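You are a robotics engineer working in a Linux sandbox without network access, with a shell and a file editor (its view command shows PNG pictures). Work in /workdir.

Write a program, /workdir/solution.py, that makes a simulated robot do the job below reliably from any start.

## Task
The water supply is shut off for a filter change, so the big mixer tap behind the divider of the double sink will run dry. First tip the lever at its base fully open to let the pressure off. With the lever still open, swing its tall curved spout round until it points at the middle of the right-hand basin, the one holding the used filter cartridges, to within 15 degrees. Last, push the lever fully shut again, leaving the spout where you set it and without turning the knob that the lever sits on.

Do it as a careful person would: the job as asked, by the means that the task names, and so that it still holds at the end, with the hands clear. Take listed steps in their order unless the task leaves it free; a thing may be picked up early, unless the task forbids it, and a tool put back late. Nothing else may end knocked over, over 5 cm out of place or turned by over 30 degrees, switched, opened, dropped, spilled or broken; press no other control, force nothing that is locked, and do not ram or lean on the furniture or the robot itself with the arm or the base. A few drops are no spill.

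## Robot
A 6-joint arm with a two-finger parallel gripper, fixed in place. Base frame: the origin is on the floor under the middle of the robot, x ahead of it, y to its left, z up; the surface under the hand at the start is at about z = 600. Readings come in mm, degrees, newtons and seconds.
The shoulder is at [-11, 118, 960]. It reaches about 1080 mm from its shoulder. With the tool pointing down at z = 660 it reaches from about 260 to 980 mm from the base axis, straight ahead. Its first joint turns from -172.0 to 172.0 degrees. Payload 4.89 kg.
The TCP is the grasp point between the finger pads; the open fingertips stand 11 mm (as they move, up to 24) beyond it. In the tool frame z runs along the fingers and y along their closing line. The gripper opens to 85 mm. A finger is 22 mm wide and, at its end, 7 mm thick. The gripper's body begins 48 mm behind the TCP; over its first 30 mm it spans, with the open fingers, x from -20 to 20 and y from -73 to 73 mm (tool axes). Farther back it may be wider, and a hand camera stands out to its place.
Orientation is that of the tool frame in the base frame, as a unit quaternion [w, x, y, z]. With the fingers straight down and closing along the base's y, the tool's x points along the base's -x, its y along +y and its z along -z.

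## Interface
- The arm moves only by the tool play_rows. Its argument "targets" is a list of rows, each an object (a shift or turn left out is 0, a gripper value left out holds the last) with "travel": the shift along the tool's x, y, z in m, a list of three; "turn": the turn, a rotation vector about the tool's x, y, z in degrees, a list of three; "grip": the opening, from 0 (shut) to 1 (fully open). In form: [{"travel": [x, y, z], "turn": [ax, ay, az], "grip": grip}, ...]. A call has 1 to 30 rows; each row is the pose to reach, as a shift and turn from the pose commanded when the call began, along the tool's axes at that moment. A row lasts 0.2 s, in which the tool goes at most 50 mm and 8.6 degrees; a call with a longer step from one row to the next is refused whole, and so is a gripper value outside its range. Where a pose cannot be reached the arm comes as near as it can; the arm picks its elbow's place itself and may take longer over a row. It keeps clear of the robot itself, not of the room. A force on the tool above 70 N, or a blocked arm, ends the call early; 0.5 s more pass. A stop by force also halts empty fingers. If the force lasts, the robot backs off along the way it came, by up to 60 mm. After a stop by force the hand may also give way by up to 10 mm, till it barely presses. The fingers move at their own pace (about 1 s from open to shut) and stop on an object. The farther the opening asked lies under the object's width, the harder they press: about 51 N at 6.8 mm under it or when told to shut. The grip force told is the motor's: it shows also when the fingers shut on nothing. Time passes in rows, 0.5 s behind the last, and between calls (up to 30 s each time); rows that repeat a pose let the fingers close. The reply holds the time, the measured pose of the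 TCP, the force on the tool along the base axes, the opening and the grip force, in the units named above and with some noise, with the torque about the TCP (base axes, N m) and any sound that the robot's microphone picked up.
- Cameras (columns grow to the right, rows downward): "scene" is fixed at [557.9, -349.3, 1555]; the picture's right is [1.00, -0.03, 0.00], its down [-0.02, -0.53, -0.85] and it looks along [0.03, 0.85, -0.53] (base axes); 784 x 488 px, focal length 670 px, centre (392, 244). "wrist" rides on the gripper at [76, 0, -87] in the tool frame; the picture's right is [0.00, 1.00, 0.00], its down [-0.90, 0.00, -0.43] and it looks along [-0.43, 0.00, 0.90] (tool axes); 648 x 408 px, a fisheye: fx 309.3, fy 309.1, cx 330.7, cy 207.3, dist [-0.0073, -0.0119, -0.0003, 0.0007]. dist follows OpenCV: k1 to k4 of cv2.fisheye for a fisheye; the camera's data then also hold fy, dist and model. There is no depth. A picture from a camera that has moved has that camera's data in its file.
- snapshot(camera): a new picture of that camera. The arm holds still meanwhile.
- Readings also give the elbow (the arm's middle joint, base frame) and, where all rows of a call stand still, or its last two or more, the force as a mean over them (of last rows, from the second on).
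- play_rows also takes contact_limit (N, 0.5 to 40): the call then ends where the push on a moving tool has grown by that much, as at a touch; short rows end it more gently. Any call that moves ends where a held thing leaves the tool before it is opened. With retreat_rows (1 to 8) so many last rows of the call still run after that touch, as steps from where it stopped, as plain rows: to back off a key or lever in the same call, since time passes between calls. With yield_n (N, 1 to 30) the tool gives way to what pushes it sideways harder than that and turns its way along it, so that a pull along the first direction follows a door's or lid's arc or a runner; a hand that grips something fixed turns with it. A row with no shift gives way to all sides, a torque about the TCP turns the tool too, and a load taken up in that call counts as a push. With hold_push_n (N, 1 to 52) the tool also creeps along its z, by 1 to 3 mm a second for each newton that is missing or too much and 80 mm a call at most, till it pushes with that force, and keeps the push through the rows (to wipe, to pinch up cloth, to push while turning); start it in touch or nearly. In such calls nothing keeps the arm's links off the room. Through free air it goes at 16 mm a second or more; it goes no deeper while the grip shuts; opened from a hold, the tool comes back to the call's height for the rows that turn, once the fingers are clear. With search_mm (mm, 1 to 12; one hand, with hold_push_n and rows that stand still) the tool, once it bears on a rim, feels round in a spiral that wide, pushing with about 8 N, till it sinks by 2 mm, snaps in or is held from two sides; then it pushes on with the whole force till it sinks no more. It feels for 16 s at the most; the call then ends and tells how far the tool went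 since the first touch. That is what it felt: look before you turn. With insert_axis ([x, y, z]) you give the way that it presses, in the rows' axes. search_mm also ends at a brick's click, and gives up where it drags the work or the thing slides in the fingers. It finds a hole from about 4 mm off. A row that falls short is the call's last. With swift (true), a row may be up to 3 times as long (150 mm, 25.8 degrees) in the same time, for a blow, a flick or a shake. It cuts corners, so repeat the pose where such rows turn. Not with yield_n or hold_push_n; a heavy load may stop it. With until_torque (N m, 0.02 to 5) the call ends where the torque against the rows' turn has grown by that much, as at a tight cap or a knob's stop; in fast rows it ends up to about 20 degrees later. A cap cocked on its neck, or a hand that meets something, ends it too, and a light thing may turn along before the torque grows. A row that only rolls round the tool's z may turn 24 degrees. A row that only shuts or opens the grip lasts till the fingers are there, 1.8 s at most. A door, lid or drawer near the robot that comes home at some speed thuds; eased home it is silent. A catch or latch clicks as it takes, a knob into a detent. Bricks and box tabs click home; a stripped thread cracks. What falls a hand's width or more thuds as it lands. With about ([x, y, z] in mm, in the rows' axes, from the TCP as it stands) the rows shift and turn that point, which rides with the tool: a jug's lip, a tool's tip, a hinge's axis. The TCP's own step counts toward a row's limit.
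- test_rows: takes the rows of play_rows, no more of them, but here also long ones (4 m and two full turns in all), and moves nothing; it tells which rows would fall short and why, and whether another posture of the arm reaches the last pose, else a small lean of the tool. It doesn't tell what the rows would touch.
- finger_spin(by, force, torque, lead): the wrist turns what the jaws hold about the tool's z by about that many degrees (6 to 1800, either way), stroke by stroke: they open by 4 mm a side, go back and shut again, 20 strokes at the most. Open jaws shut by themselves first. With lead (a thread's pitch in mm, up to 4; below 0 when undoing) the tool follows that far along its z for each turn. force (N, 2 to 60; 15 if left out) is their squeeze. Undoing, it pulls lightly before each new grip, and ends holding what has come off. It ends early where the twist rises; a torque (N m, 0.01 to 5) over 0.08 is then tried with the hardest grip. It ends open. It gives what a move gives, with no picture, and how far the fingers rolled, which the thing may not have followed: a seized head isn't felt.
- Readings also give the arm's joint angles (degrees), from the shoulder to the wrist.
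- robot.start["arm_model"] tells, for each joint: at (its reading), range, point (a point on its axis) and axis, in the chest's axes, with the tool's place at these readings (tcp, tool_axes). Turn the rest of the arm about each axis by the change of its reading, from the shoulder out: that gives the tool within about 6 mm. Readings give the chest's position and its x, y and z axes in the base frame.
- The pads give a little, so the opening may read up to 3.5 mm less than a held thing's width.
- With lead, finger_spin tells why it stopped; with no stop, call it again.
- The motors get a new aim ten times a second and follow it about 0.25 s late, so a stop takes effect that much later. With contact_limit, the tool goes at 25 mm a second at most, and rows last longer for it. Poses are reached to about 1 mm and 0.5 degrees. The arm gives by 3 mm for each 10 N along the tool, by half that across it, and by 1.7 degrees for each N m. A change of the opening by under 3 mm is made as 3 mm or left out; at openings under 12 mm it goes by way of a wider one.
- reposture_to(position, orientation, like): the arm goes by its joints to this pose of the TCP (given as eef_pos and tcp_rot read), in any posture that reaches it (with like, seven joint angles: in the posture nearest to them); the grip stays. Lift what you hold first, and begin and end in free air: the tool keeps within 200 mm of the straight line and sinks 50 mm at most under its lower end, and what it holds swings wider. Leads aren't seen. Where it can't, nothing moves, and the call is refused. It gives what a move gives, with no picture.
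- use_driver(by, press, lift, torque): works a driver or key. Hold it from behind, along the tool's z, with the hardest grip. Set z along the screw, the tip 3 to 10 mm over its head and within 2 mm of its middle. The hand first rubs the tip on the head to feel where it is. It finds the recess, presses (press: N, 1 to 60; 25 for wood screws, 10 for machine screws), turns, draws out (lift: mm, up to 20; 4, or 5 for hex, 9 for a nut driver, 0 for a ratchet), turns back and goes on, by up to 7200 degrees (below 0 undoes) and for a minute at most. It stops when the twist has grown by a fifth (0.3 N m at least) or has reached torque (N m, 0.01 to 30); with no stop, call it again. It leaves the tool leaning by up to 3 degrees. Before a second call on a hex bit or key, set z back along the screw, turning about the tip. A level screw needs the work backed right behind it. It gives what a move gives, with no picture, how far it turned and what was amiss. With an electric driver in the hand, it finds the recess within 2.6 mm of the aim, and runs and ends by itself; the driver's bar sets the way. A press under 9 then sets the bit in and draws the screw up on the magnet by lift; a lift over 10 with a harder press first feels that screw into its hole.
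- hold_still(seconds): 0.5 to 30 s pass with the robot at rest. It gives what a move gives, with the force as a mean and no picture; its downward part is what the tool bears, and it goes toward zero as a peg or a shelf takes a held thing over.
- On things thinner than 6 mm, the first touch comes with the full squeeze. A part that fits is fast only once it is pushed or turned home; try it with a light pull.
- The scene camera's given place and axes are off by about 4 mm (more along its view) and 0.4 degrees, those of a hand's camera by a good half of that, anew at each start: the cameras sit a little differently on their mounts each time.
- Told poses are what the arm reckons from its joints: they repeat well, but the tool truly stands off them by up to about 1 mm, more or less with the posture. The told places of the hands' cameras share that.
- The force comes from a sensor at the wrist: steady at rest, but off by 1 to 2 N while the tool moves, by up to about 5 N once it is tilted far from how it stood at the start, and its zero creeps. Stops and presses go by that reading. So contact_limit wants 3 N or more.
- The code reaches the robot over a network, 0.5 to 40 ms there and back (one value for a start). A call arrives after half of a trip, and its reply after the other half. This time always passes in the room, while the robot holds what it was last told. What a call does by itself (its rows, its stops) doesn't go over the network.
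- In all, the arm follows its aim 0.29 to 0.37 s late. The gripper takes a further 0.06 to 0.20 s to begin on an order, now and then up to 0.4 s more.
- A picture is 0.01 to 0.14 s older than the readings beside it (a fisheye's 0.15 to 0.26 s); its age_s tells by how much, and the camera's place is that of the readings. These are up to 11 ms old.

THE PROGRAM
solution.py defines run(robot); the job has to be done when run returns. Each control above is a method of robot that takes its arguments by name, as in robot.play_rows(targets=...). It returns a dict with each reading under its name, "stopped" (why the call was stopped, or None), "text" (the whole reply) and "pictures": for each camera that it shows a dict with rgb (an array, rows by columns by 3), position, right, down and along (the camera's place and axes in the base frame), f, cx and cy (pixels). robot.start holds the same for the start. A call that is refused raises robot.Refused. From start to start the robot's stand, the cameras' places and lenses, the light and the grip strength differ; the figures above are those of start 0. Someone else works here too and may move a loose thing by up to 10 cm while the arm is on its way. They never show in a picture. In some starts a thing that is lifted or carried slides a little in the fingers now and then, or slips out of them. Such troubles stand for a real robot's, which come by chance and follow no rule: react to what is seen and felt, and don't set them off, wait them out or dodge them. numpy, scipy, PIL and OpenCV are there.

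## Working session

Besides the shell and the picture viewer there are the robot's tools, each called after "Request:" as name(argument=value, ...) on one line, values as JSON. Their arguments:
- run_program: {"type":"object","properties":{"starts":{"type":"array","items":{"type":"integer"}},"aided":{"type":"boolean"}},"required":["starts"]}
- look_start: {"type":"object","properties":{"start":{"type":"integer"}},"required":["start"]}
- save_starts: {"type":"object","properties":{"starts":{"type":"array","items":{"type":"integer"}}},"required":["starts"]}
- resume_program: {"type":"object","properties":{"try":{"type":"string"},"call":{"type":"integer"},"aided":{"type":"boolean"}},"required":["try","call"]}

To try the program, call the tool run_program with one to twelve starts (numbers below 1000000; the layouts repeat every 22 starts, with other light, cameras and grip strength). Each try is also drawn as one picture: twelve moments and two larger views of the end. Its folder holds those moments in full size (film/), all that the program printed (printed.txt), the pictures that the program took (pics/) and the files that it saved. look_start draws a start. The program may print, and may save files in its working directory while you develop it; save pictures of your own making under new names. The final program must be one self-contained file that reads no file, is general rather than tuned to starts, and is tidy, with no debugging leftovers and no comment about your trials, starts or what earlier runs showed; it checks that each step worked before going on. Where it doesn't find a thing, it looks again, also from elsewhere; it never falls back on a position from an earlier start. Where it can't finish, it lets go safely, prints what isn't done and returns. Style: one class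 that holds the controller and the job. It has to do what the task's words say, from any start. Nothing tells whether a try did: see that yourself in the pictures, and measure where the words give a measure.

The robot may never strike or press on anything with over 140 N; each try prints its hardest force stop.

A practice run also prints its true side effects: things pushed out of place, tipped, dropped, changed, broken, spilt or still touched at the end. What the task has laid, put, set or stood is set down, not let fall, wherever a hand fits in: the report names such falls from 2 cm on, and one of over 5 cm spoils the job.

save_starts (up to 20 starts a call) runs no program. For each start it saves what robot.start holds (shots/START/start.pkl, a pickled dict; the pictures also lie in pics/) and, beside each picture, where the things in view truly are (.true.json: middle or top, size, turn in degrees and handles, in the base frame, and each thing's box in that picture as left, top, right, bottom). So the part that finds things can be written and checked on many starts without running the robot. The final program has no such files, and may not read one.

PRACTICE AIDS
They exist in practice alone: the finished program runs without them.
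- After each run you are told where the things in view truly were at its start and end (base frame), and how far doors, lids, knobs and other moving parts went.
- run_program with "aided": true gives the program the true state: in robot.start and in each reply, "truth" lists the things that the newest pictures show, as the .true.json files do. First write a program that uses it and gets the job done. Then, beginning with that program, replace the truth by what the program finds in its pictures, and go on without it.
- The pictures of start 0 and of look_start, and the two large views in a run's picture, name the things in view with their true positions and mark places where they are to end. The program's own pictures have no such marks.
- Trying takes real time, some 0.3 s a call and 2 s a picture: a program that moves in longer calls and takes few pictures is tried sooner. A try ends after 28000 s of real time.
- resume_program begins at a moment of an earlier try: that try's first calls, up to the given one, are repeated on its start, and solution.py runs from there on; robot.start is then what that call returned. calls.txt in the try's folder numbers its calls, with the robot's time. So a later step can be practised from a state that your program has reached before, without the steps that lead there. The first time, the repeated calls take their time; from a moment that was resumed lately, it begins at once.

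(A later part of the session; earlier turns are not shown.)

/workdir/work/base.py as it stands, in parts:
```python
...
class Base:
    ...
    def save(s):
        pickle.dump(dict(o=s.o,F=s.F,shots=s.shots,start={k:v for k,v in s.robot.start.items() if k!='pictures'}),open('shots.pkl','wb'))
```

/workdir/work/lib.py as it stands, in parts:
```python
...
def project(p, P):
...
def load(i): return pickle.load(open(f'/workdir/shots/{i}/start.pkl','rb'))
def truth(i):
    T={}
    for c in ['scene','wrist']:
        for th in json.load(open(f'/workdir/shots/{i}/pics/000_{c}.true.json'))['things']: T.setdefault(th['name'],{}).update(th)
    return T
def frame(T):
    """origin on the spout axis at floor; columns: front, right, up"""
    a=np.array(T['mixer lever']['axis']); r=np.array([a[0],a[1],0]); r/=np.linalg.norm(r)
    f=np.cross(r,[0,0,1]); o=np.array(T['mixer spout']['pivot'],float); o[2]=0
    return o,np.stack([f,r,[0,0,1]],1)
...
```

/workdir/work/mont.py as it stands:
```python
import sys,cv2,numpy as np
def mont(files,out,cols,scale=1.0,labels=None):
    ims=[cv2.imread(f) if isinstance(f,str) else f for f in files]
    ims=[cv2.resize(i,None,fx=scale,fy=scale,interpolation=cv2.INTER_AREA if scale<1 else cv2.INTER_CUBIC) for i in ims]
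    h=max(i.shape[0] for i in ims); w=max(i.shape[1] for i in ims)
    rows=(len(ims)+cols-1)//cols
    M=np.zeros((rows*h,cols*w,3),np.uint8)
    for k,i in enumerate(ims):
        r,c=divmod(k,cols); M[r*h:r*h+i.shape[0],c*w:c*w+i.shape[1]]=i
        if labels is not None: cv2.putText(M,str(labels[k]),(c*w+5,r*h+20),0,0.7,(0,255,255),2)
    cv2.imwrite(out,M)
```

Request:
run_program(starts=[0,1,2], aided=true)

```text
start 0: the program ran to its end; ended at 20 s after 19 calls; force stops 0; side effects: none; picture: runs/003_start0/film.png
truly, at the start (base frame, mm): mixer lever middle [781.0, 303.0, 876.0], turned to 0.0 degrees (shut 0.0, open 28.0); mixer spout middle [718.0, 363.0, 1089.0], turned to 0.0 degrees (shut 0.0, open 80.0)
truly, at the end (base frame, mm): mixer lever middle [781.0, 303.0, 876.0], turned to 0.0 degrees (shut 0.0, open 28.0); mixer spout middle [718.0, 363.0, 1089.0], turned to 0.0 degrees (shut 0.0, open 80.0); mixer heat knob middle [756.0, 326.0, 846.0], turned to -0.0 degrees (shut 0.0, open 96.0); foam can cap middle [1016.0, 15.0, 943.0], turned -69.0 degrees; dish cloth middle [662.0, 254.0, 745.0], its own corners [[595.0, 239.0, 755.0], [678.0, 317.0, 754.0], [710.0, 286.0, 657.0], [636.0, 201.0, 657.0]], 25% lying open; used sediment cartridge middle [641.0, 76.0, 729.0], turned -44.0 degrees
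truly, parts that move: mixer lever turns from 0 (shut) to 28 (open) degrees: 0 at the start, 0 to 0 on the way, 0 at the end; mixer spout turns from 0 (shut) to 80 (open) degrees: 0 at the start, 0 to 0 on the way, 0 at the end; mixer heat knob turns from 0 (shut) to 96 (open) degrees: -0 at the start, -0 to -0 on the way, -0 at the end; drinking tap lever turns from 0 (shut) to 90 (open) degrees: 0 at the start, 0 to 0 on the way, 0 at the end
move [ 378.3 -302.6 1255.5] err [0.  0.1 0. ] 0.0 None [31.0, -12.0, 0.0, 83.9, 72.0, 89.9, 30.9] F [ 0.   0.  -0.1] []
move [ 328.5  -40.  1244.9] err [ 0.5  0.7 -0. ] 0.33 None [-4.3, -9.3, 0.0, 89.1, 93.1, 74.6, -47.4] F [-0.3 -0.7  0. ] []
move [ 342.    79.1 1146.1] err [-0.1 -0.5  0.8] 0.54 None [-26.6, -2.0, 0.0, 102.3, 98.4, 42.9, -93.3] F [-0.3  0.1  0. ] []
move [ 329.8 -142.7 1104.2] err [0.2 0.2 0.4] 0.13 None [12.0, -21.0, 0.0, 137.9, 167.8, 87.6, -2.1] F [-0.8  1.3  0.7] []
move [191.5 -40.9 966.3] err [-0.1 -0.9 -0.5] 0.44 None [6.2, 18.9, 0.0, 126.8, 195.9, 74.8, -11.9] F [-0.7  0.7  0.6] []
move [146.3   5.4 980.1] err [ 0.2  0.1 -0.3] 0.24 None [2.5, 19.9, 0.0, 108.8, 160.6, 66.3, -33.0] F [-0.4  0.6 -0.1] []
move [137.5  46.9 998.6] err [-0.1 -0.6  0.3] 0.42 None [-1.7, 24.0, 0.0, 91.2, 127.7, 59.5, -66.1] F [-0.6 -0.1 -0.8] []
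move [190.2  91.8 980.8] err [-0.2  0.6  0. ] 0.12 None [-13.3, 25.1, 0.0, 97.3, 124.2, 40.7, -87.7] F [-0.6 -0.9 -0.3] []
move [ 108.    29.3 1037.3] err [-0.1 -0.3  0.4] 0.13 None [6.5, 27.3, 0.0, 74.9, 110.9, 76.6, -55.9] F [-0.4  0.7 -0.2] []
move [ 265.7   76.9 1172.9] err [ 0.3 -0.6  0. ] 0.18 None [-2.5, 11.9, 0.0, 74.1, 91.6, 85.9, -35.8] F [-1.1  0.4 -0.3] []
taken
dict_keys(['stopped', 'text', 'taken', 'truth', 'pictures'])
clock: 19.5
eef_pos: [667.9, 125.0, 1172.9]
tcp_rot: [0.059, -0.288, 0.956, 0.018]
wrist_force: [1.0, 0.5, -0.3]
torque: [-0.05, 0.13, -0.01]
finger_gap: 85.0
grasp_force: 0.1
joint angles: [-2.5, 11.9, 0.0, 74.1, 91.6, 85.9, -35.8]
elbow: [148.2, 3.1, 1375.8]
joints allow a turn about the tool's z of: [210.0, -140.0]
chest position: [-0.0, -0.0, 960.0]
chest axes: [[1.0, 0.0, 0.0], [0.0, 1.0, 0.0], [0.0, 0.0, 1.0]]

start 1: the program ran to its end; ended at 19 s after 19 calls; force stops 0; side effects: none; picture: runs/003_start1/film.png
truly, at the start (base frame, mm): mixer lever middle [710.0, 303.0, 876.0], turned to 0.0 degrees (shut 0.0, open 28.0); mixer spout middle [647.0, 363.0, 1089.0], turned to 0.0 degrees (shut 0.0, open 80.0)
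truly, at the end (base frame, mm): mixer lever middle [710.0, 303.0, 876.0], turned to 0.0 degrees (shut 0.0, open 28.0); mixer spout middle [647.0, 363.0, 1089.0], turned to 0.0 degrees (shut 0.0, open 80.0); mixer heat knob middle [685.0, 326.0, 846.0], turned to -0.0 degrees (shut 0.0, open 96.0); foam can cap middle [945.0, 15.0, 943.0], turned -69.0 degrees; dish cloth middle [592.0, 254.0, 745.0], its own corners [[524.0, 239.0, 755.0], [607.0, 317.0, 754.0], [639.0, 286.0, 657.0], [566.0, 201.0, 657.0]], 25% lying open; used sediment cartridge middle [570.0, 76.0, 729.0], turned -44.0 degrees
truly, parts that move: mixer lever turns from 0 (shut) to 28 (open) degrees: 0 at the start, 0 to 0 on the way, 0 at the end; mixer spout turns from 0 (shut) to 80 (open) degrees: 0 at the start, 0 to 0 on the way, 0 at the end; mixer heat knob turns from 0 (shut) to 96 (open) degrees: -0 at the start, -0 to -0 on the way, -0 at the end; drinking tap lever turns from 0 (shut) to 90 (open) degrees: 0 at the start, 0 to 0 on the way, 0 at the end
move [ 575.1  141.5 1299.5] err [0.2 0.1 0. ] 0.11 None [-41.0, -12.1, 0.0, 77.0, 65.0, 90.0, -41.1] F [ 0.   0.  -0.1] []
move [ 328.5  -40.  1244.9] err [ 0.1 -0.9 -0.6] 0.23 None [-4.9, -19.0, 0.0, 96.2, 90.4, 74.6, -48.2] F [1.1 0.1 0.9] []
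move [ 342.    79.1 1146.1] err [0.5 1.2 0.7] 0.19 None [-31.2, -11.7, 0.0, 109.4, 90.4, 43.4, -100.0] F [ 2.3  1.1 -0.1] []
move [ 329.8 -142.7 1104.2] err [-1.3 -0.6 -0.7] 0.28 None [16.8, -32.0, 0.0, 143.2, 162.2, 91.3, 0.7] F [2.2 0.1 2.5] []
move [191.5 -40.9 966.3] err [0.3 0.5 0.2] 0.21 None [7.4, 12.4, 0.0, 137.0, 200.2, 76.1, -11.1] F [ 2.8 -0.2  2.5] []
move [146.3   5.4 980.1] err [-0.  -0.1  0.4] 0.44 None [2.9, 11.9, 0.0, 119.4, 163.0, 66.4, -32.4] F [2.  0.4 1.1] []
move [137.5  46.9 998.6] err [ 0.5 -0.   0.4] 0.4 None [-2.0, 15.1, 0.0, 104.1, 132.3, 59.3, -66.1] F [1.7 0.6 0.2] []
move [190.2  91.8 980.8] err [-0.6  0.3 -0.5] 0.41 None [-15.0, 16.6, 0.0, 108.8, 124.6, 40.7, -90.8] F [ 2.5  0.8 -0.5] []
move [ 108.    29.3 1037.3] err [ 0.3 -0.4  0.2] 0.5 None [7.4, 17.9, 0.0, 88.6, 116.0, 76.9, -54.8] F [0.9 0.9 0.1] []
move [ 265.7   76.9 1172.9] err [-0.4  0.3  0. ] 0.12 None [-2.8, 2.2, 0.0, 85.0, 92.9, 86.0, -36.4] F [0.4 0.6 0.5] []
taken
dict_keys(['stopped', 'text', 'taken', 'truth', 'pictures'])
clock: 19.0
eef_pos: [598.0, 124.8, 1172.9]
tcp_rot: [0.058, -0.29, 0.955, 0.017]
wrist_force: [0.1, -0.7, 0.5]
torque: [0.09, 0.02, 0.01]
finger_gap: 85.2
grasp_force: 0.0
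joint angles: [-2.8, 2.2, 0.0, 85.0, 92.9, 86.0, -36.4]
elbow: [76.9, 6.2, 1385.1]
joints allow a turn about the tool's z of: [210.0, -130.0]
chest position: [0.2, -0.0, 960.1]
chest axes: [[1.0, 0.0, 0.0], [0.0, 1.0, 0.0], [0.0, 0.0, 1.0]]

start 2: the program ran to its end; ended at 18 s after 19 calls; force stops 0; side effects: none; picture: runs/003_start2/film.png
truly, at the start (base frame, mm): mixer lever middle [303.0, -781.0, 876.0], turned to 0.0 degrees (shut 0.0, open 28.0); mixer spout middle [363.0, -718.0, 1089.0], turned to 0.0 degrees (shut 0.0, open 80.0)
truly, at the end (base frame, mm): mixer lever middle [303.0, -781.0, 876.0], turned to 0.0 degrees (shut 0.0, open 28.0); mixer spout middle [363.0, -718.0, 1089.0], turned to 0.0 degrees (shut 0.0, open 80.0); mixer heat knob middle [326.0, -756.0, 846.0], turned to -0.0 degrees (shut 0.0, open 96.0); cream cleaner bottle cap middle [54.0, -1060.0, 1026.0], turned -143.0 degrees; foam can cap middle [15.0, -1016.0, 943.0], turned -159.0 degrees; dish cloth middle [254.0, -662.0, 745.0], its own corners [[239.0, -595.0, 755.0], [317.0, -678.0, 754.0], [286.0, -710.0, 657.0], [201.0, -637.0, 657.0]], 25% lying open; used sediment cartridge middle [76.0, -641.0, 729.0], turned -134.0 degrees
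truly, parts that move: mixer lever turns from 0 (shut) to 28 (open) degrees: 0 at the start, 0 to 0 on the way, 0 at the end; mixer spout turns from 0 (shut) to 80 (open) degrees: 0 at the start, 0 to 0 on the way, 0 at the end; mixer heat knob turns from 0 (shut) to 96 (open) degrees: -0 at the start, -0 to -0 on the way, -0 at the end; drinking tap lever turns from 0 (shut) to 90 (open) degrees: 0 at the start, 0 to 0 on the way, 0 at the end
move [ 457.9 -432.4 1305.4] err [0. 0. 0.] 0.0 None [-54.5, -18.9, 0.0, 80.7, 61.8, 90.0, -54.4] F [0.1 0.1 0.1] []
move [ 328.5  -40.  1244.9] err [-0.1 -0.2 -0.2] 0.08 None [-101.0, -2.6, 0.0, 82.8, 91.9, 73.3, -54.3] F [ 0.9  0.6 -1. ] []
move [ 342.    79.1 1146.1] err [ -4.5 -39.8  33.4] 11.19 None [-114.7, 2.1, 0.0, 91.1, 97.3, 52.0, -81.8] F [ 0.5  1.2 -1.6] []
move [ 329.8 -142.7 1104.2] err [  5.8 135.7  56.4] 34.04 None [-112.7, -6.4, 0.0, 106.3, 116.2, 51.6, -65.0] F [ 1.2  2.2 -1.8] []
move [191.5 -40.9 966.3] err [-1.   0.4 -0.2] 0.3 None [-91.8, 22.3, 0.0, 121.0, 192.4, 69.1, -17.3] F [ 1.   3.1 -2.1] []
move [146.3   5.4 980.1] err [0.  0.4 0.3] 0.05 None [-93.7, 24.5, 0.0, 101.0, 154.8, 63.1, -38.9] F [ 1.1  1.6 -2.1] []
move [137.5  46.9 998.6] err [ 0.6 -0.5 -0.5] 0.23 None [-96.8, 30.1, 0.0, 81.4, 121.2, 58.1, -71.8] F [ 1.3  0.8 -1.8] []
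move [190.2  91.8 980.8] err [0.3 0.5 0.1] 0.16 None [-107.1, 32.1, 0.0, 84.6, 114.1, 41.0, -93.4] F [ 0.1  1.6 -1.6] []
move [ 108.    29.3 1037.3] err [-0.6 -0.5  0.1] 0.22 None [-88.7, 33.3, 0.0, 65.3, 106.2, 76.1, -60.9] F [ 0.9  0.8 -0.9] []
move [ 265.7   76.9 1172.9] err [ 0.4  1.1 -0.6] 0.36 None [-97.9, 19.7, 0.0, 64.0, 88.8, 85.1, -41.5] F [-0.1  0.1 -0.5] []
taken
dict_keys(['stopped', 'text', 'taken', 'truth', 'pictures'])
clock: 17.8
eef_pos: [122.8, -669.0, 1172.3]
tcp_rot: [0.056, 0.47, 0.881, -0.027]
wrist_force: [0.0, -0.2, -0.5]
torque: [0.01, 0.01, -0.02]
finger_gap: 85.2
grasp_force: 0.1
joint angles: [-97.9, 19.7, 0.0, 64.0, 88.8, 85.1, -41.5]
elbow: [46.9, -143.0, 1360.0]
joints allow a turn about the tool's z of: [210.0, -130.0]
chest position: [0.0, 0.0, 960.1]
chest axes: [[1.0, 0.0, 0.0], [0.0, 1.0, 0.0], [0.0, 0.0, 1.0]]
```

```bash
cd /workdir/runs/003_start2; ls . film pics; cat calls.txt | cut -c1-300
```

```text
.:
calls.txt
film
film.png
pics
printed.txt
shots.pkl
solution.py

film:
00_0s.png
01_0s.png
02_5s.png
03_5s.png
04_5s.png
05_12s.png
06_12s.png
07_18s.png
08_18s.png
09_18s.png
10_18s.png
11_18s.png

pics:
000_scene.json
000_scene.png
000_wrist.json
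000_wrist.png
003_wrist.json
003_wrist.png
006_wrist.json
006_wrist.png
008_wrist.json
008_wrist.png
010_wrist.json
010_wrist.png
012_wrist.json
012_wrist.png
015_wrist.json
015_wrist.png
017_wrist.json
017_wrist.png
019_wrist.json
019_wrist.png
022_wrist.json
022_wrist.png
1 1.0 s play_rows
2 4.0 s play_rows
3 4.0 s snapshot
4 5.5 s play_rows
5 5.5 s snapshot
6 6.6 s play_rows
7 6.6 s snapshot
8 8.8 s play_rows
9 8.8 s snapshot
10 10.4 s play_rows
11 10.4 s snapshot
12 12.1 s play_rows
13 12.1 s snapshot
14 13.6 s play_rows
15 13.6 s snapshot
16 15.8 s play_rows
17 15.8 s snapshot
18 17.8 s play_rows
19 17.8 s snapshot
```

View /workdir/runs/003_start2/film.png

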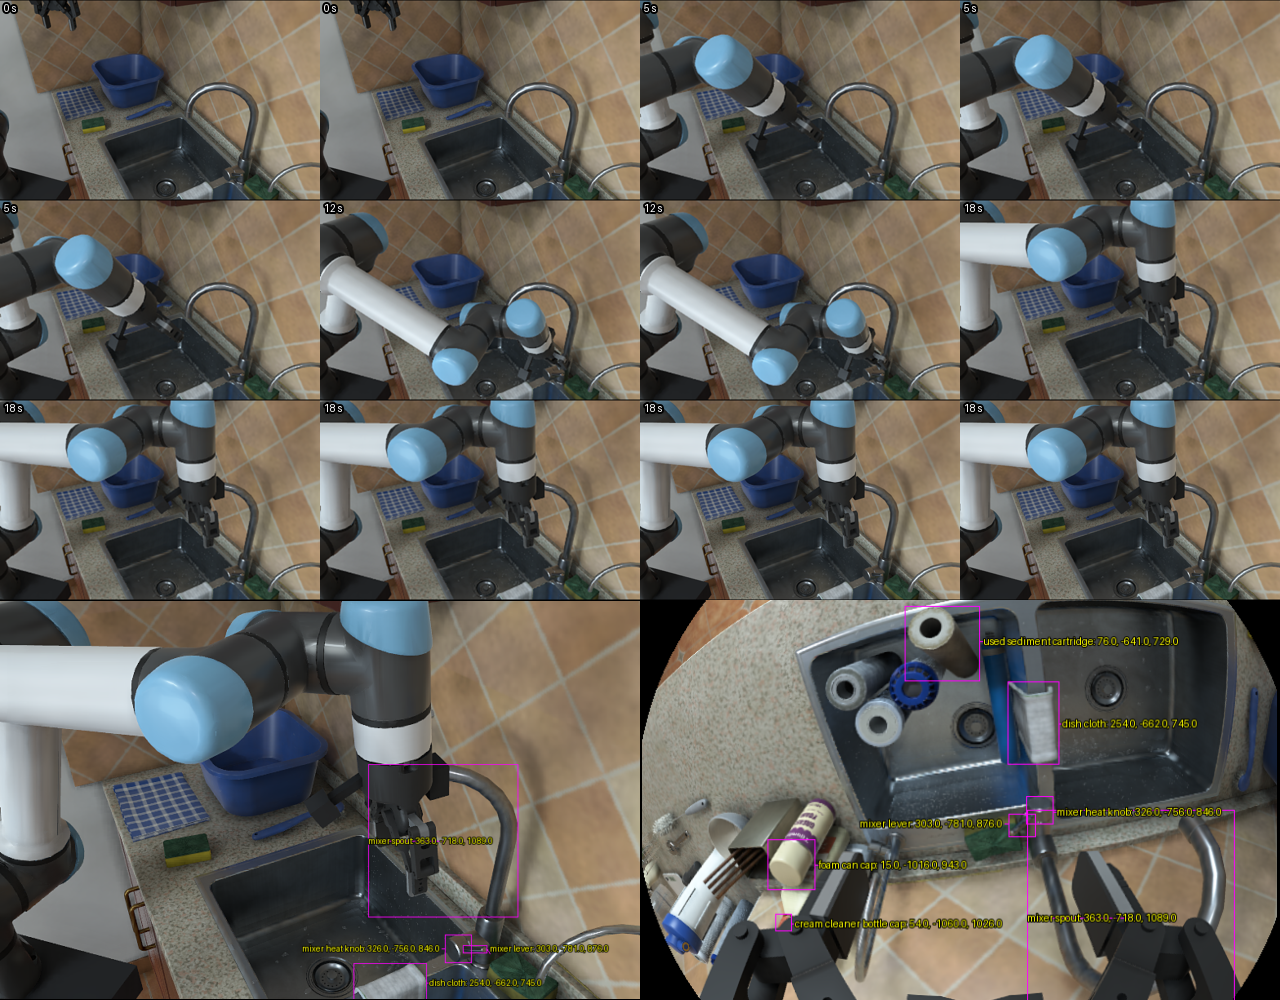

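```bash
cd /workdir/work; python3 -c "
from mont import *; import pickle
d=pickle.load(open('../runs/003_start0/shots.pkl','rb'))
mont([s['rgb'][::-1,::-1,::-1] for s in d['shots'][2:]],'v.png',3,1.0)
for s in d['shots'][2:]: print(s['position'],s['age_s'])
for t in d['shots'][-1]['truth']: print(t)
"
```

```text
[ 470.1   90.1 1300.4] 0.186
[ 568.2  -36.  1150.6] 0.211
[ 356.9  203.4 1100.8] 0.203
[533.1 211.1 960. ] 0.205
[ 618.5  182.3 1000.1] 0.196
[ 696.2  133.9 1031.3] 0.186
[703.6  55.3 980.2] 0.21
[ 703.2  182.8 1100.5] 0.218
[ 596.6   77.  1250.2] 0.21
{'name': 'mixer lever', 'centre': [781.0, 303.0, 876.0], 'handles': [[786.0, 297.0, 883.0]], 'moves': 'turns', 'axis': [0.47, -0.47, -0.75], 'pivot': [757.0, 326.0, 846.0], 'now': 0.0, 'shut_open': [0.0, 28.0]}
{'name': 'mixer spout', 'centre': [718.0, 363.0, 1089.0], 'handles': [[597.0, 357.0, 1080.0]], 'moves': 'turns', 'axis': [0.0, 0.0, 1.0], 'pivot': [802.0, 367.0, 900.0], 'now': 0.0, 'shut_open': [0.0, 80.0]}
{'name': 'mixer heat knob', 'centre': [756.0, 326.0, 846.0], 'handles': [[754.0, 323.0, 846.0]], 'moves': 'turns', 'axis': [-0.71, -0.71, 0.0], 'pivot': [757.0, 326.0, 846.0], 'now': -0.0, 'shut_open': [0.0, 96.0]}
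{'name': 'foam can cap', 'centre': [1016.0, 15.0, 943.0], 'size': [61.0, 61.0, 46.0], 'yaw': -69.0, 'tilt': 0, 'foot_top_z': [920.0, 966.0]}
{'name': 'dish cloth', 'centre': [662.0, 254.0, 745.0], 'corners': [[712.0, 287.0, 749.0], [678.0, 317.0, 754.0], [595.0, 239.0, 755.0], [636.0, 201.0, 657.0]], 'top_z': 798.0, 'own_corners': [[595.0, 239.0, 755.0], [678.0, 317.0, 754.0], [710.0, 286.0, 657.0], [636.0, 201.0, 657.0]], 'lies_open': 0.25}
{'name': 'used sediment cartridge', 'centre': [641.0, 76.0, 729.0], 'size': [60.0, 58.0, 254.0], 'yaw': -44.0, 'tilt': 20, 'foot_top_z': [598.0, 861.0]}
```

View /workdir/work/v.png

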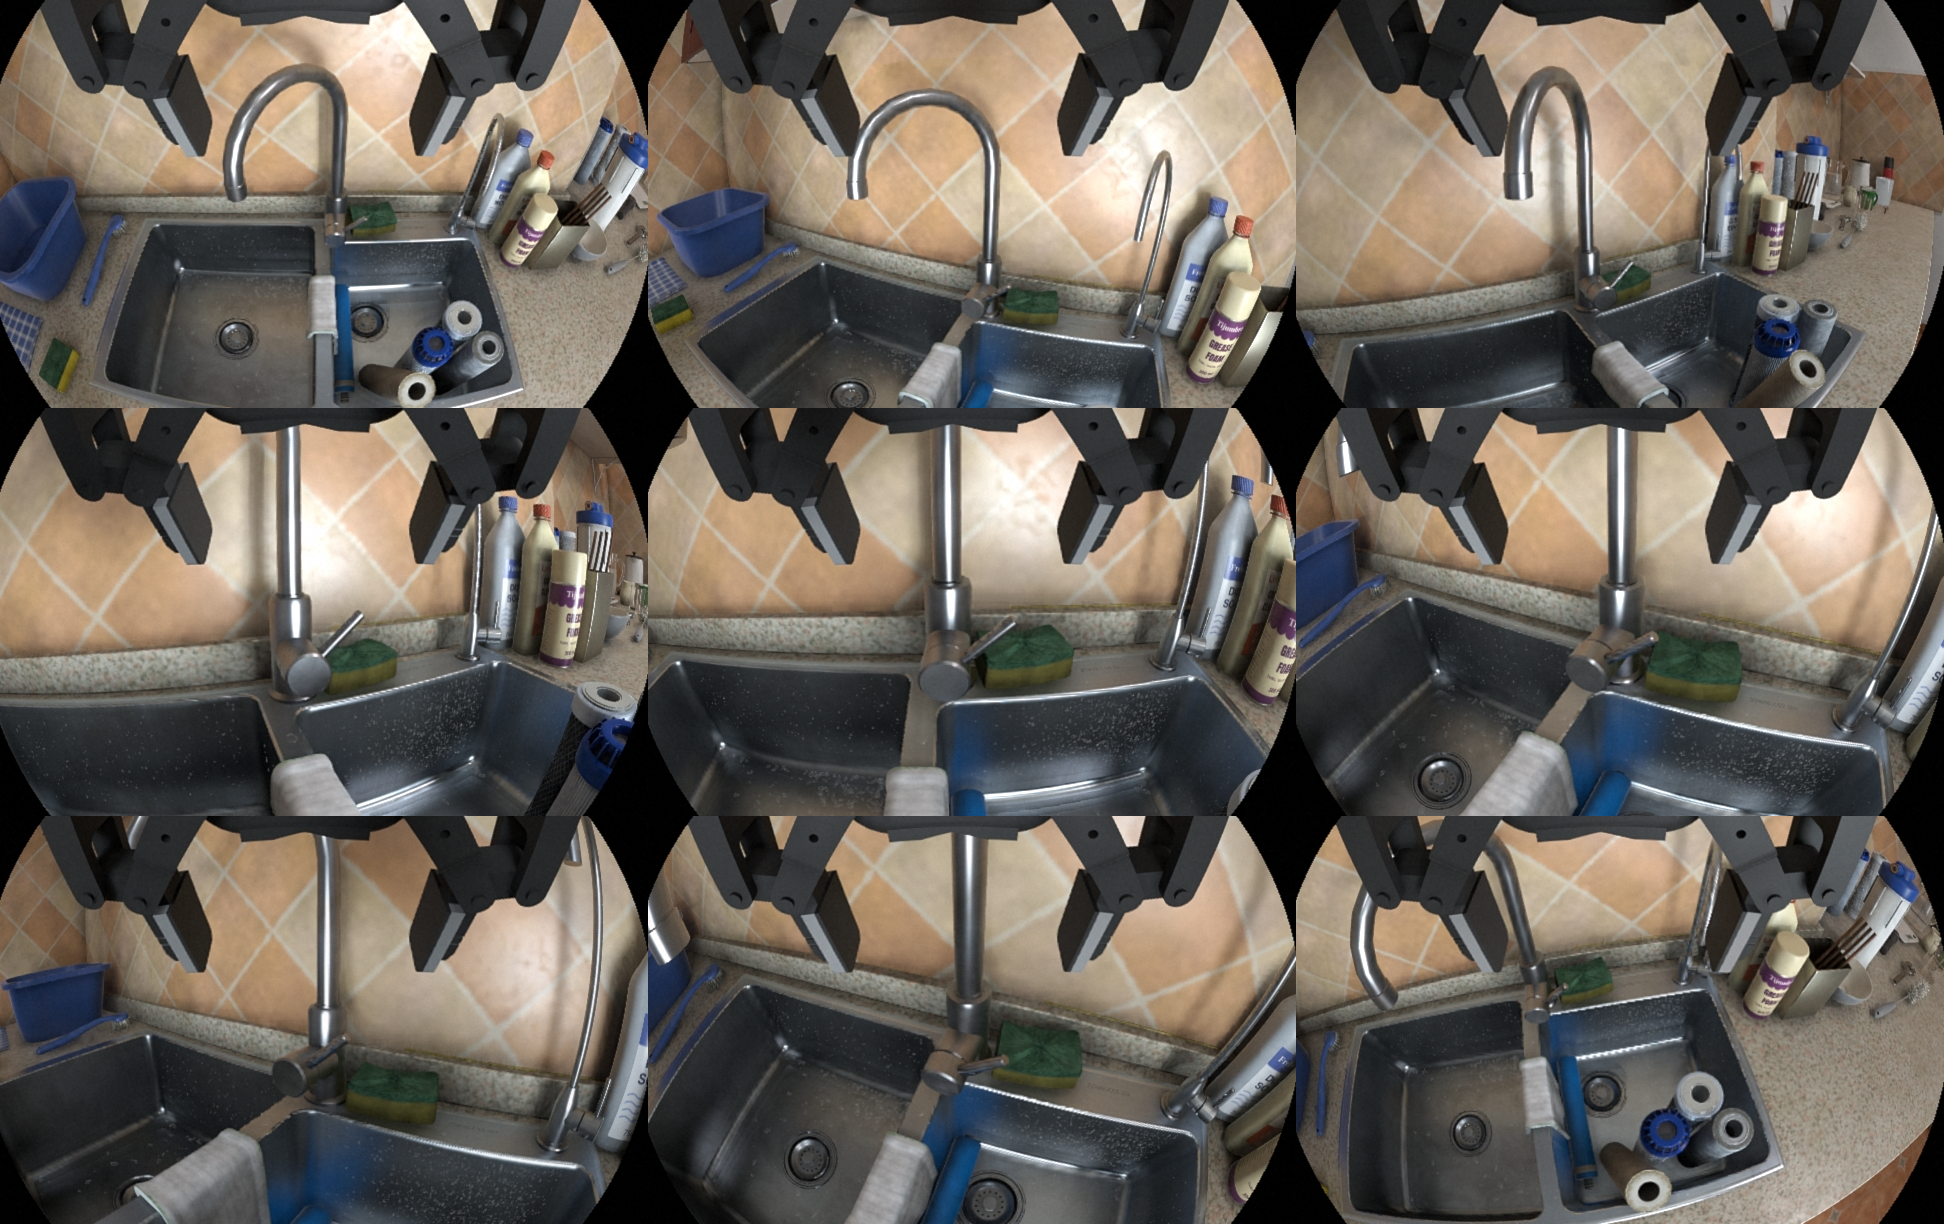

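```bash
cd /workdir/work; cat > tri.py <<'E'
from lib import *
def ray(p,uv):
    d=np.array(p['along'])+(uv[0]-p['cx'])/p['f']*np.array(p['right'])+(uv[1]-p['cy'])/p['f']*np.array(p['down'])
    return np.array(p['position']),d/np.linalg.norm(d)
def atz(p,uv,z):
    c,d=ray(p,uv); return c+d*(z-c[2])/d[2]
for i,uv in [(3,(100/.8,162/.8)),(1,((733-627)/.8,228/.8)),(13,((662-627)/.8,222/.8)),(22,(305/1.25,(1475-1220)/1.25)),(23,((1287-1254)/.8,(1392-1170)/.8)),(5,((1283-1254)/.8,(752-390)/.8)),(16,((650-627)/.8,(722-390)/.8))]:
    p=load(i)['pictures']['scene']; print(i,atz(p,uv,800).round())
p=load(18)['pictures']['scene']
for z in (1400,1500,1600,1700): print(z,atz(p,(90,170),z).round(),atz(p,(165,185),z).round(),atz(p,(90,280),z-150).round())
E
python3 tri.py
```

```text
3 [ -96. -176.  800.]
1 [ -75. -164.  800.]
13 [-105. -168.  800.]
22 [ -71. -165.  800.]
23 [ -91. -171.  800.]
5 [ -72. -151.  800.]
16 [ -77. -157.  800.]
1400 [ 121.  -44. 1400.] [ 116. -164. 1400.] [  40.  -39. 1250.]
1500 [  20. -141. 1500.] [  16. -241. 1500.] [ -31. -118. 1350.]
1600 [ -82. -238. 1600.] [ -85. -318. 1600.] [-102. -196. 1450.]
1700 [-183. -335. 1700.] [-186. -396. 1700.] [-172. -275. 1550.]
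```

View /workdir/shots/18/pics/000_scene.png

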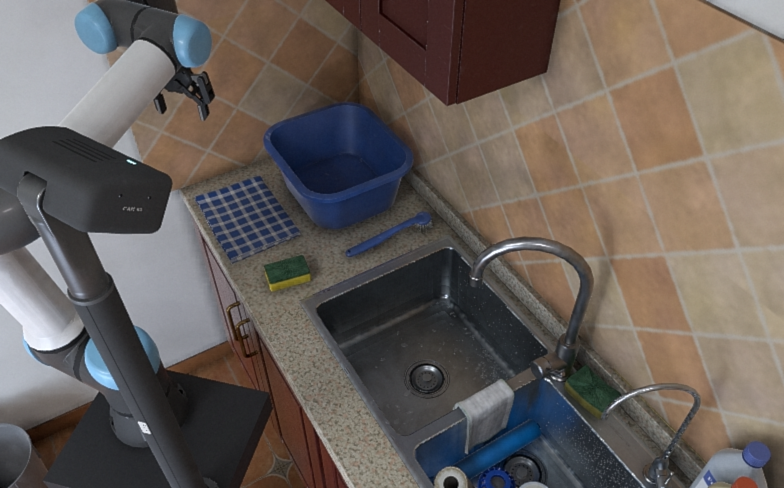

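```bash
cd /workdir/work; python3 -c "
from mont import *; import pickle
from lib import *
ims=[]
for st in (0,1):
  d=pickle.load(open(f'../runs/003_start{st}/shots.pkl','rb'))
  for k in (5,6,7,9):
    s=d['shots'][k]; u,v=project(s,d['o']+d['F']@[50,15,858]).astype(int)
    ims.append(s['rgb'][v-60:v+60,u-60:u+60][::-1,::-1,::-1])
mont(ims,'v.png',4,4.0)
"
```

```text
(no output)
```

View /workdir/work/v.png

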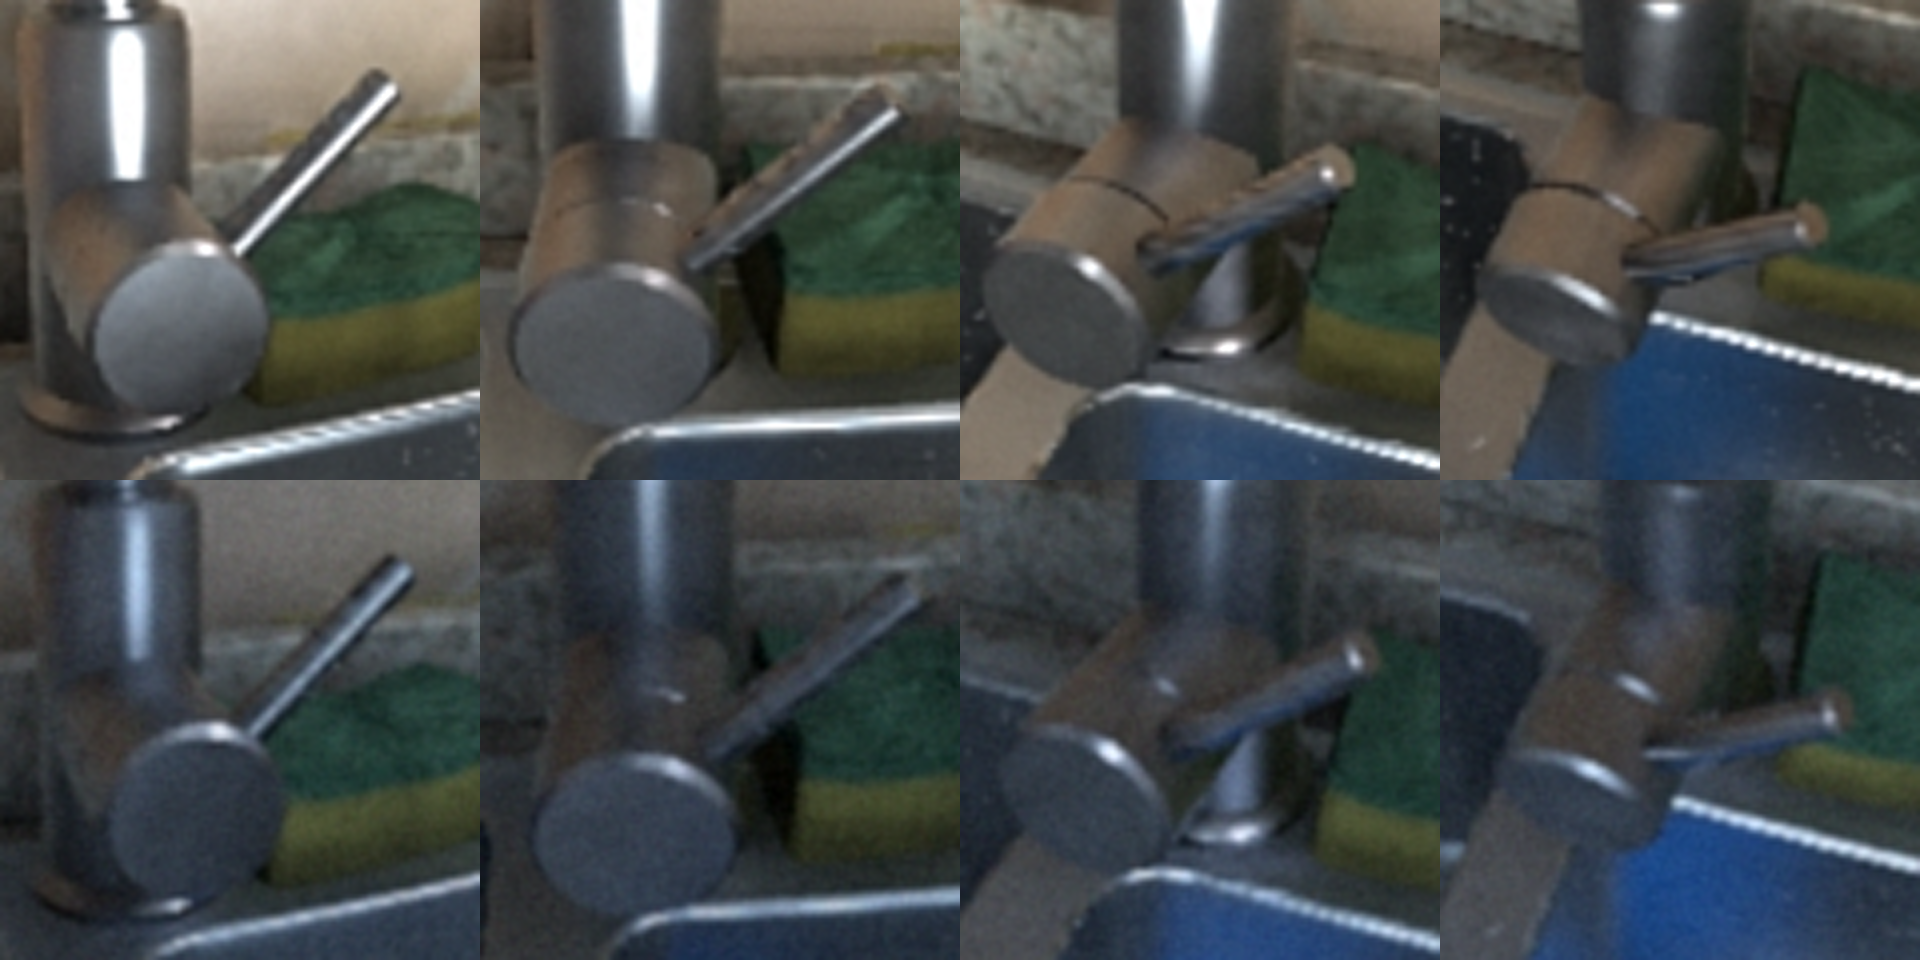

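```bash
cd /workdir/work; cat > calib.py <<'E'
from lib import *; from mont import mont
from scipy.optimize import least_squares
from scipy.ndimage import map_coordinates
import sys,os
G=dict(rs=11.5,Ra=102.5,Rz=102.5,z0=1068,zend=1045,rb=22,bf=0,br=-1,kr=-2.8,kz=846,rk=19.5,kf=76,pf=60.8,pel=42,pr=4.3,pl=72,zs=794,
       l_b=-8,l_l=-430,l_r=-42,l_f=376,r_b=42,r_l=-14,r_r=303,r_f=374,o_b=-25,o_l=-460,o_r=320,o_f=397,c_f=505,ang=-42.2,lean_f=0,lean_r=0,tilt=0,sf=0,sr=0)
if os.path.exists('G.json'): G.update(json.load(open('G.json')))
def seg(a,b,n): 
    a=np.array(a,float);b=np.array(b,float);t=np.linspace(0,1,n)[:,None]; return a+(b-a)*t, np.tile((b-a)/np.linalg.norm(b-a),(n,1))
def parts(g):
    P={}
    a=np.radians(g['ang']); e=np.array([np.cos(a),np.sin(a),0]); Z=np.array([0,0,1.])
    def lean(c): return c+(c[:,2:]-900)*np.array([g['lean_f'],g['lean_r'],0])/200+[g['sf'],g['sr'],0]
    c,t=seg([0,0,912],[0,0,g['z0']],16); P['riser']=(lean(c),t,g['rs'])
    th=np.linspace(0.1,np.pi,30)[:,None]
    c=e*g['Ra']*(1-np.cos(th))+Z*(g['z0']+g['Rz']*np.sin(th)); t=e*np.sin(th)+Z*np.cos(th)
    P['arch']=(lean(c),t,g['rs'])
    P['body']=(*seg([g['bf'],g['br'],812],[g['bf'],g['br'],895],12),g['rb'])
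    P['knob']=(*seg([25,g['kr'],g['kz']],[g['kf']-4,g['kr'],g['kz']],8),g['rk'])
    th=np.linspace(0,2*np.pi,24,endpoint=False)[:,None]
    P['face']=(np.array([g['kf'],g['kr'],g['kz']])+g['rk']*(np.cos(th)*[0,1,0]+np.sin(th)*[0,0,1]),-np.sin(th)*[0,1,0]+np.cos(th)*[0,0,1],0)
    el=np.radians(g['pel']); tl=np.radians(g['tilt']); d=np.array([np.sin(tl),np.cos(el)*np.cos(tl),np.sin(el)*np.cos(tl)]); pv=np.array([g['pf'],g['kr'],g['kz']])
    P['pin']=(*seg(pv+26*d,pv+(g['pl']-4)*d,12),g['pr'])
    z=g['zs']
    for k in 'lro':
        b,l,r,f=[g[k+'_'+s] for s in 'blrf']
        for n,(A,B) in dict(b=([b,l+25,z],[b,r-25,z]),f=([f,l+25,z],[f,r-25,z]),l=([b+25,l,z],[f-25,l,z]),r=([b+25,r,z],[f-25,r,z])).items():
            P[k+'_'+n]=(*seg(A,B,14),0)
    P['c_f']=(*seg([g['c_f'],-600,z],[g['c_f'],500,z],20),0)
    return P
def outline(P,cam):
    X=[];T=[];N=[]
    for n,(c,t,r) in P.items():
        if r==0: X.append(c);T.append(t);N+= [n]*len(c); continue
        v=cam-c; v=v-(v*t).sum(1,keepdims=True)*t; D=np.linalg.norm(v,axis=1,keepdims=True); v/=D
        s=np.cross(t,v); k=np.minimum(r/D,.9)
        for sg in (1,-1): X.append(c+r*(sg*s*np.sqrt(1-k*k)+v*k));T.append(t);N+=[n]*len(c)
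    return np.vstack(X),np.vstack(T),np.array(N)
def hidden(X,cam,balls):
    c=balls[:,:3]-cam; r=balls[:,3]; d=X-cam; L=np.linalg.norm(d,axis=1); d=d/L[:,None]
    s=d@c.T; q=r**2-((c*c).sum(1)-s*s)
    return ((q>0)&(s>0)&(s+0.7*r<L[:,None])).any(1)
def corrected(v,c):
    p=dict(v); A=np.stack([v['right'],v['down'],v['along']],1); U,_,Vt=np.linalg.svd(A); A=U@Vt
    B=A@Rot.from_rotvec(c[3:],degrees=True).as_matrix()
    p['position']=np.array(v['position'])+A@c[:3]; p['right'],p['down'],p['along']=B.T
    return p
def local(p,o,F):
    q=dict(p); q['position']=F.T@(np.array(p['position'])-o)
    for k in ('right','down','along'): q[k]=F.T@np.array(p[k])
    return q
def feat(rgb):
    x=np.log(cv2.GaussianBlur(rgb.astype(np.float32),(0,0),0.7)+12)
    m=x.mean(2,keepdims=True); return np.dstack([m,2.0*(x-m)])
FM=np.zeros((408,648),np.uint8)
cv2.fillPoly(FM,[np.array([[60,408],[95,310],[165,300],[200,240],[250,245],[245,310],[225,375],[425,375],[428,310],[425,245],[470,240],[510,300],[580,305],[620,408]])],1)
def match(v,p,P,w):
    X,T,N=outline(P,p['position'])
    balls=np.vstack([np.c_[c,np.full(len(c),r*0.95)] for n,(c,t,r) in P.items() if r>0])
    uv=project(p,X); t=project(p,X+T)-uv; L=np.linalg.norm(t,axis=1,keepdims=True); t/=L+1e-9; n=t[:,::-1]*[1,-1]
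    H,W=v['rgb'].shape[:2]
    ok=(uv[:,0]>8)&(uv[:,0]<W-8)&(uv[:,1]>8)&(uv[:,1]<H-8)&~hidden(X,p['position'],balls)
    if p.get('model')=='fisheye':
        ok&=FM[np.clip(uv[:,1],0,407).astype(int),np.clip(uv[:,0],0,647).astype(int)]==0
        ok&=np.hypot(uv[:,0]-330,uv[:,1]-207)<300
    s=np.arange(-w-1,w+1.01,0.25); prof=0
    for a in (-2,-1,0,1,2):
        g=(uv[:,None]+a*t[:,None]+s[None,:,None]*n[:,None]).astype(np.float32)
        prof=prof+cv2.remap(v['feat'],g[...,0],g[...,1],cv2.INTER_CUBIC)/5
    g=np.linalg.norm(prof[:,4:]-prof[:,:-4],axis=2); s=s[2:-2]
    pk=(g[:,1:-1]>=g[:,:-2])&(g[:,1:-1]>g[:,2:]); g=g[:,1:-1]*pk; s=s[1:-1]
    sc=g/(g+0.06)*np.exp(-0.5*(s/(w*0.6))**2); k=sc.argmax(1); gk=g[np.arange(len(k)),k]
    ok&=gk>0.03
    return ok,uv+s[k][:,None]*n,n,N,gk/(gk+0.06)
if __name__=='__main__':
    views=[];groups=0
    for run in ['003_start0','003_start1','003_start2']:
        d=pickle.load(open(f'../runs/{run}/shots.pkl','rb'))
        for s in d['shots'][2:]:
            v=local(s,d['o'],d['F']); v['g']=groups; views.append(v)
        groups+=1
    NW=groups
    for i in [0,2,4,5,7,8,10,12,14,16,17,19]:
        o,F=frame(truth(i)); v=local(load(i)['pictures']['scene'],o,F); v['g']=groups; groups+=1; views.append(v)
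    for v in views: v['feat']=feat(v['rgb'])
    C=np.load('C.npy') if os.path.exists('C.npy') else np.zeros((groups,6))
    fixed=['pl','zend','kz','kr','tilt']+sys.argv[1:]
    keys=[k for k in G if k not in fixed]; G0=dict(G)
    for it,w in enumerate([7,6,5,4,3,3,2,2] if not os.path.exists('C.npy') else [3,2.5,2,2]):
        P=parts(G); M=[match(v,corrected(v,C[v['g']]),P,w) for v in views]
        def resv(P,v,m,c):
            p=corrected(v,c); X,_,_=outline(P,p['position']); ok,tg,n,N,wt=m
            wt=wt*np.where([('_' in a) for a in N],0.5,1)
            return (((project(p,X[ok])-tg[ok])*n[ok]).sum(1))*wt[ok]
        for gn in range(3):
            P=parts(G); r0=[resv(P,v,m,C[v['g']]) for v,m in zip(views,M)]; off=np.cumsum([0]+[len(r) for r in r0]); r=np.concatenate(r0)
            J=np.zeros((len(r),len(keys)+6*groups))
            for j,k in enumerate(keys):
                Pj=parts(dict(G,**{k:G[k]+.01})); J[:,j]=(np.concatenate([resv(Pj,v,m,C[v['g']]) for v,m in zip(views,M)])-r)/.01
            for i,(v,m) in enumerate(zip(views,M)):
                for j in range(6): J[off[i]:off[i+1],len(keys)+6*v['g']+j]=(resv(P,v,m,C[v['g']]+np.eye(6)[j]*.01)-r0[i])/.01
            W=1/(1+(r/(w*.2))**2)
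            sg=np.r_[[20.]*len(keys),np.tile([2,2,2,.2,.2,.2],NW),np.tile([4,4,6,.4,.4,.4],groups-NW)]
            x0=np.r_[[G[k]-G0[k] for k in keys],C.ravel()]
            dx=-np.linalg.solve(J.T@(J*W[:,None])+np.diag(1/sg**2),J.T@(W*r)+x0/sg**2)
            for j,k in enumerate(keys): G[k]+=dx[j]
            C+=dx[len(keys):].reshape(-1,6)
        print(w,len(r),np.median(abs(r)))
    print({k:round(float(v),1) for k,v in G.items()}); print(C.round(2))
    json.dump(G,open('G.json','w')); np.save('C.npy',C)
    ims=[];P=parts(G)
    for v in [views[i] for i in (0,1,3,5,12,27)]:
        p=corrected(v,C[v['g']]); X,_,N=outline(P,p['position']); uv=project(p,X)
        im=cv2.resize(v['rgb'][...,::-1],None,fx=1.5,fy=1.5,interpolation=cv2.INTER_CUBIC)
        for u in uv: cv2.circle(im,tuple((((u+.5)*1.5-.5)*16).astype(int)),16,(0,255,0),-1,cv2.LINE_AA,4)
        ims.append(im[::-1,::-1] if v.get('model') else im[-612:,-972:])
    mont(ims,'ov.png',2)
E
rm -f G.json C.npy; time python3 calib.py
```

```text
7 8983 0.46459886379713533
6 9039 0.35538848108411725
5 9017 0.28022513677096095
4 8955 0.23627049073763742
3 8865 0.21530793315085028
3 8869 0.20791544437180676
2 8762 0.20165097886310293
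2 8757 0.20328668383538717
{'rs': 11.7, 'Ra': 102.4, 'Rz': 102.9, 'z0': 1060.9, 'zend': 1045.0, 'rb': 21.7, 'bf': -1.6, 'br': 0.0, 'kr': -2.8, 'kz': 846.0, 'rk': 20.5, 'kf': 72.3, 'pf': 59.1, 'pel': 41.9, 'pr': 4.0, 'pl': 72.0, 'zs': 790.4, 'l_b': -12.0, 'l_l': -432.8, 'l_r': -42.2, 'l_f': 376.4, 'r_b': 38.4, 'r_l': -12.1, 'r_r': 311.5, 'r_f': 373.1, 'o_b': -34.5, 'o_l': -469.4, 'o_r': 331.4, 'o_f': 397.5, 'c_f': 505.7, 'ang': -42.2, 'lean_f': 0.2, 'lean_r': -0.1, 'tilt': 0.0, 'sf': -0.2, 'sr': 0.6}
[[-2.8  -1.07 -0.77 -0.16 -0.    0.05]
 [ 1.46 -0.8   0.05 -0.3  -0.12  0.14]
 [-2.09 -2.09  4.52 -0.32  0.1   0.17]
 [-0.97 -1.69 -2.01 -0.09 -0.15 -0.38]
 [ 0.01 -0.26  3.7  -0.05 -0.17  0.26]
 [ 1.73  3.61 -0.27  0.    0.03  0.71]
 [ 1.4  -0.98 -4.29 -0.19  0.1  -0.13]
 [ 0.75  0.66  1.03  0.03 -0.32  0.27]
 [-0.78 -0.42  4.29  0.21  0.07 -0.08]
 [-0.24 -2.55 -3.49 -0.25  0.19 -0.25]
 [ 0.25 -2.64  0.52  0.08 -0.37 -0.25]
 [-0.27  1.84 -4.08  0.16  0.06  0.33]
 [ 1.74  0.55 -4.14  0.12  0.09  0.05]
 [ 1.78  1.9   6.25 -0.07  0.19  0.22]
 [ 2.78 -2.3   0.3   0.28 -0.01  0.35]]
real	0m15.655s
user	0m17.763s
sys	0m0.429s
```

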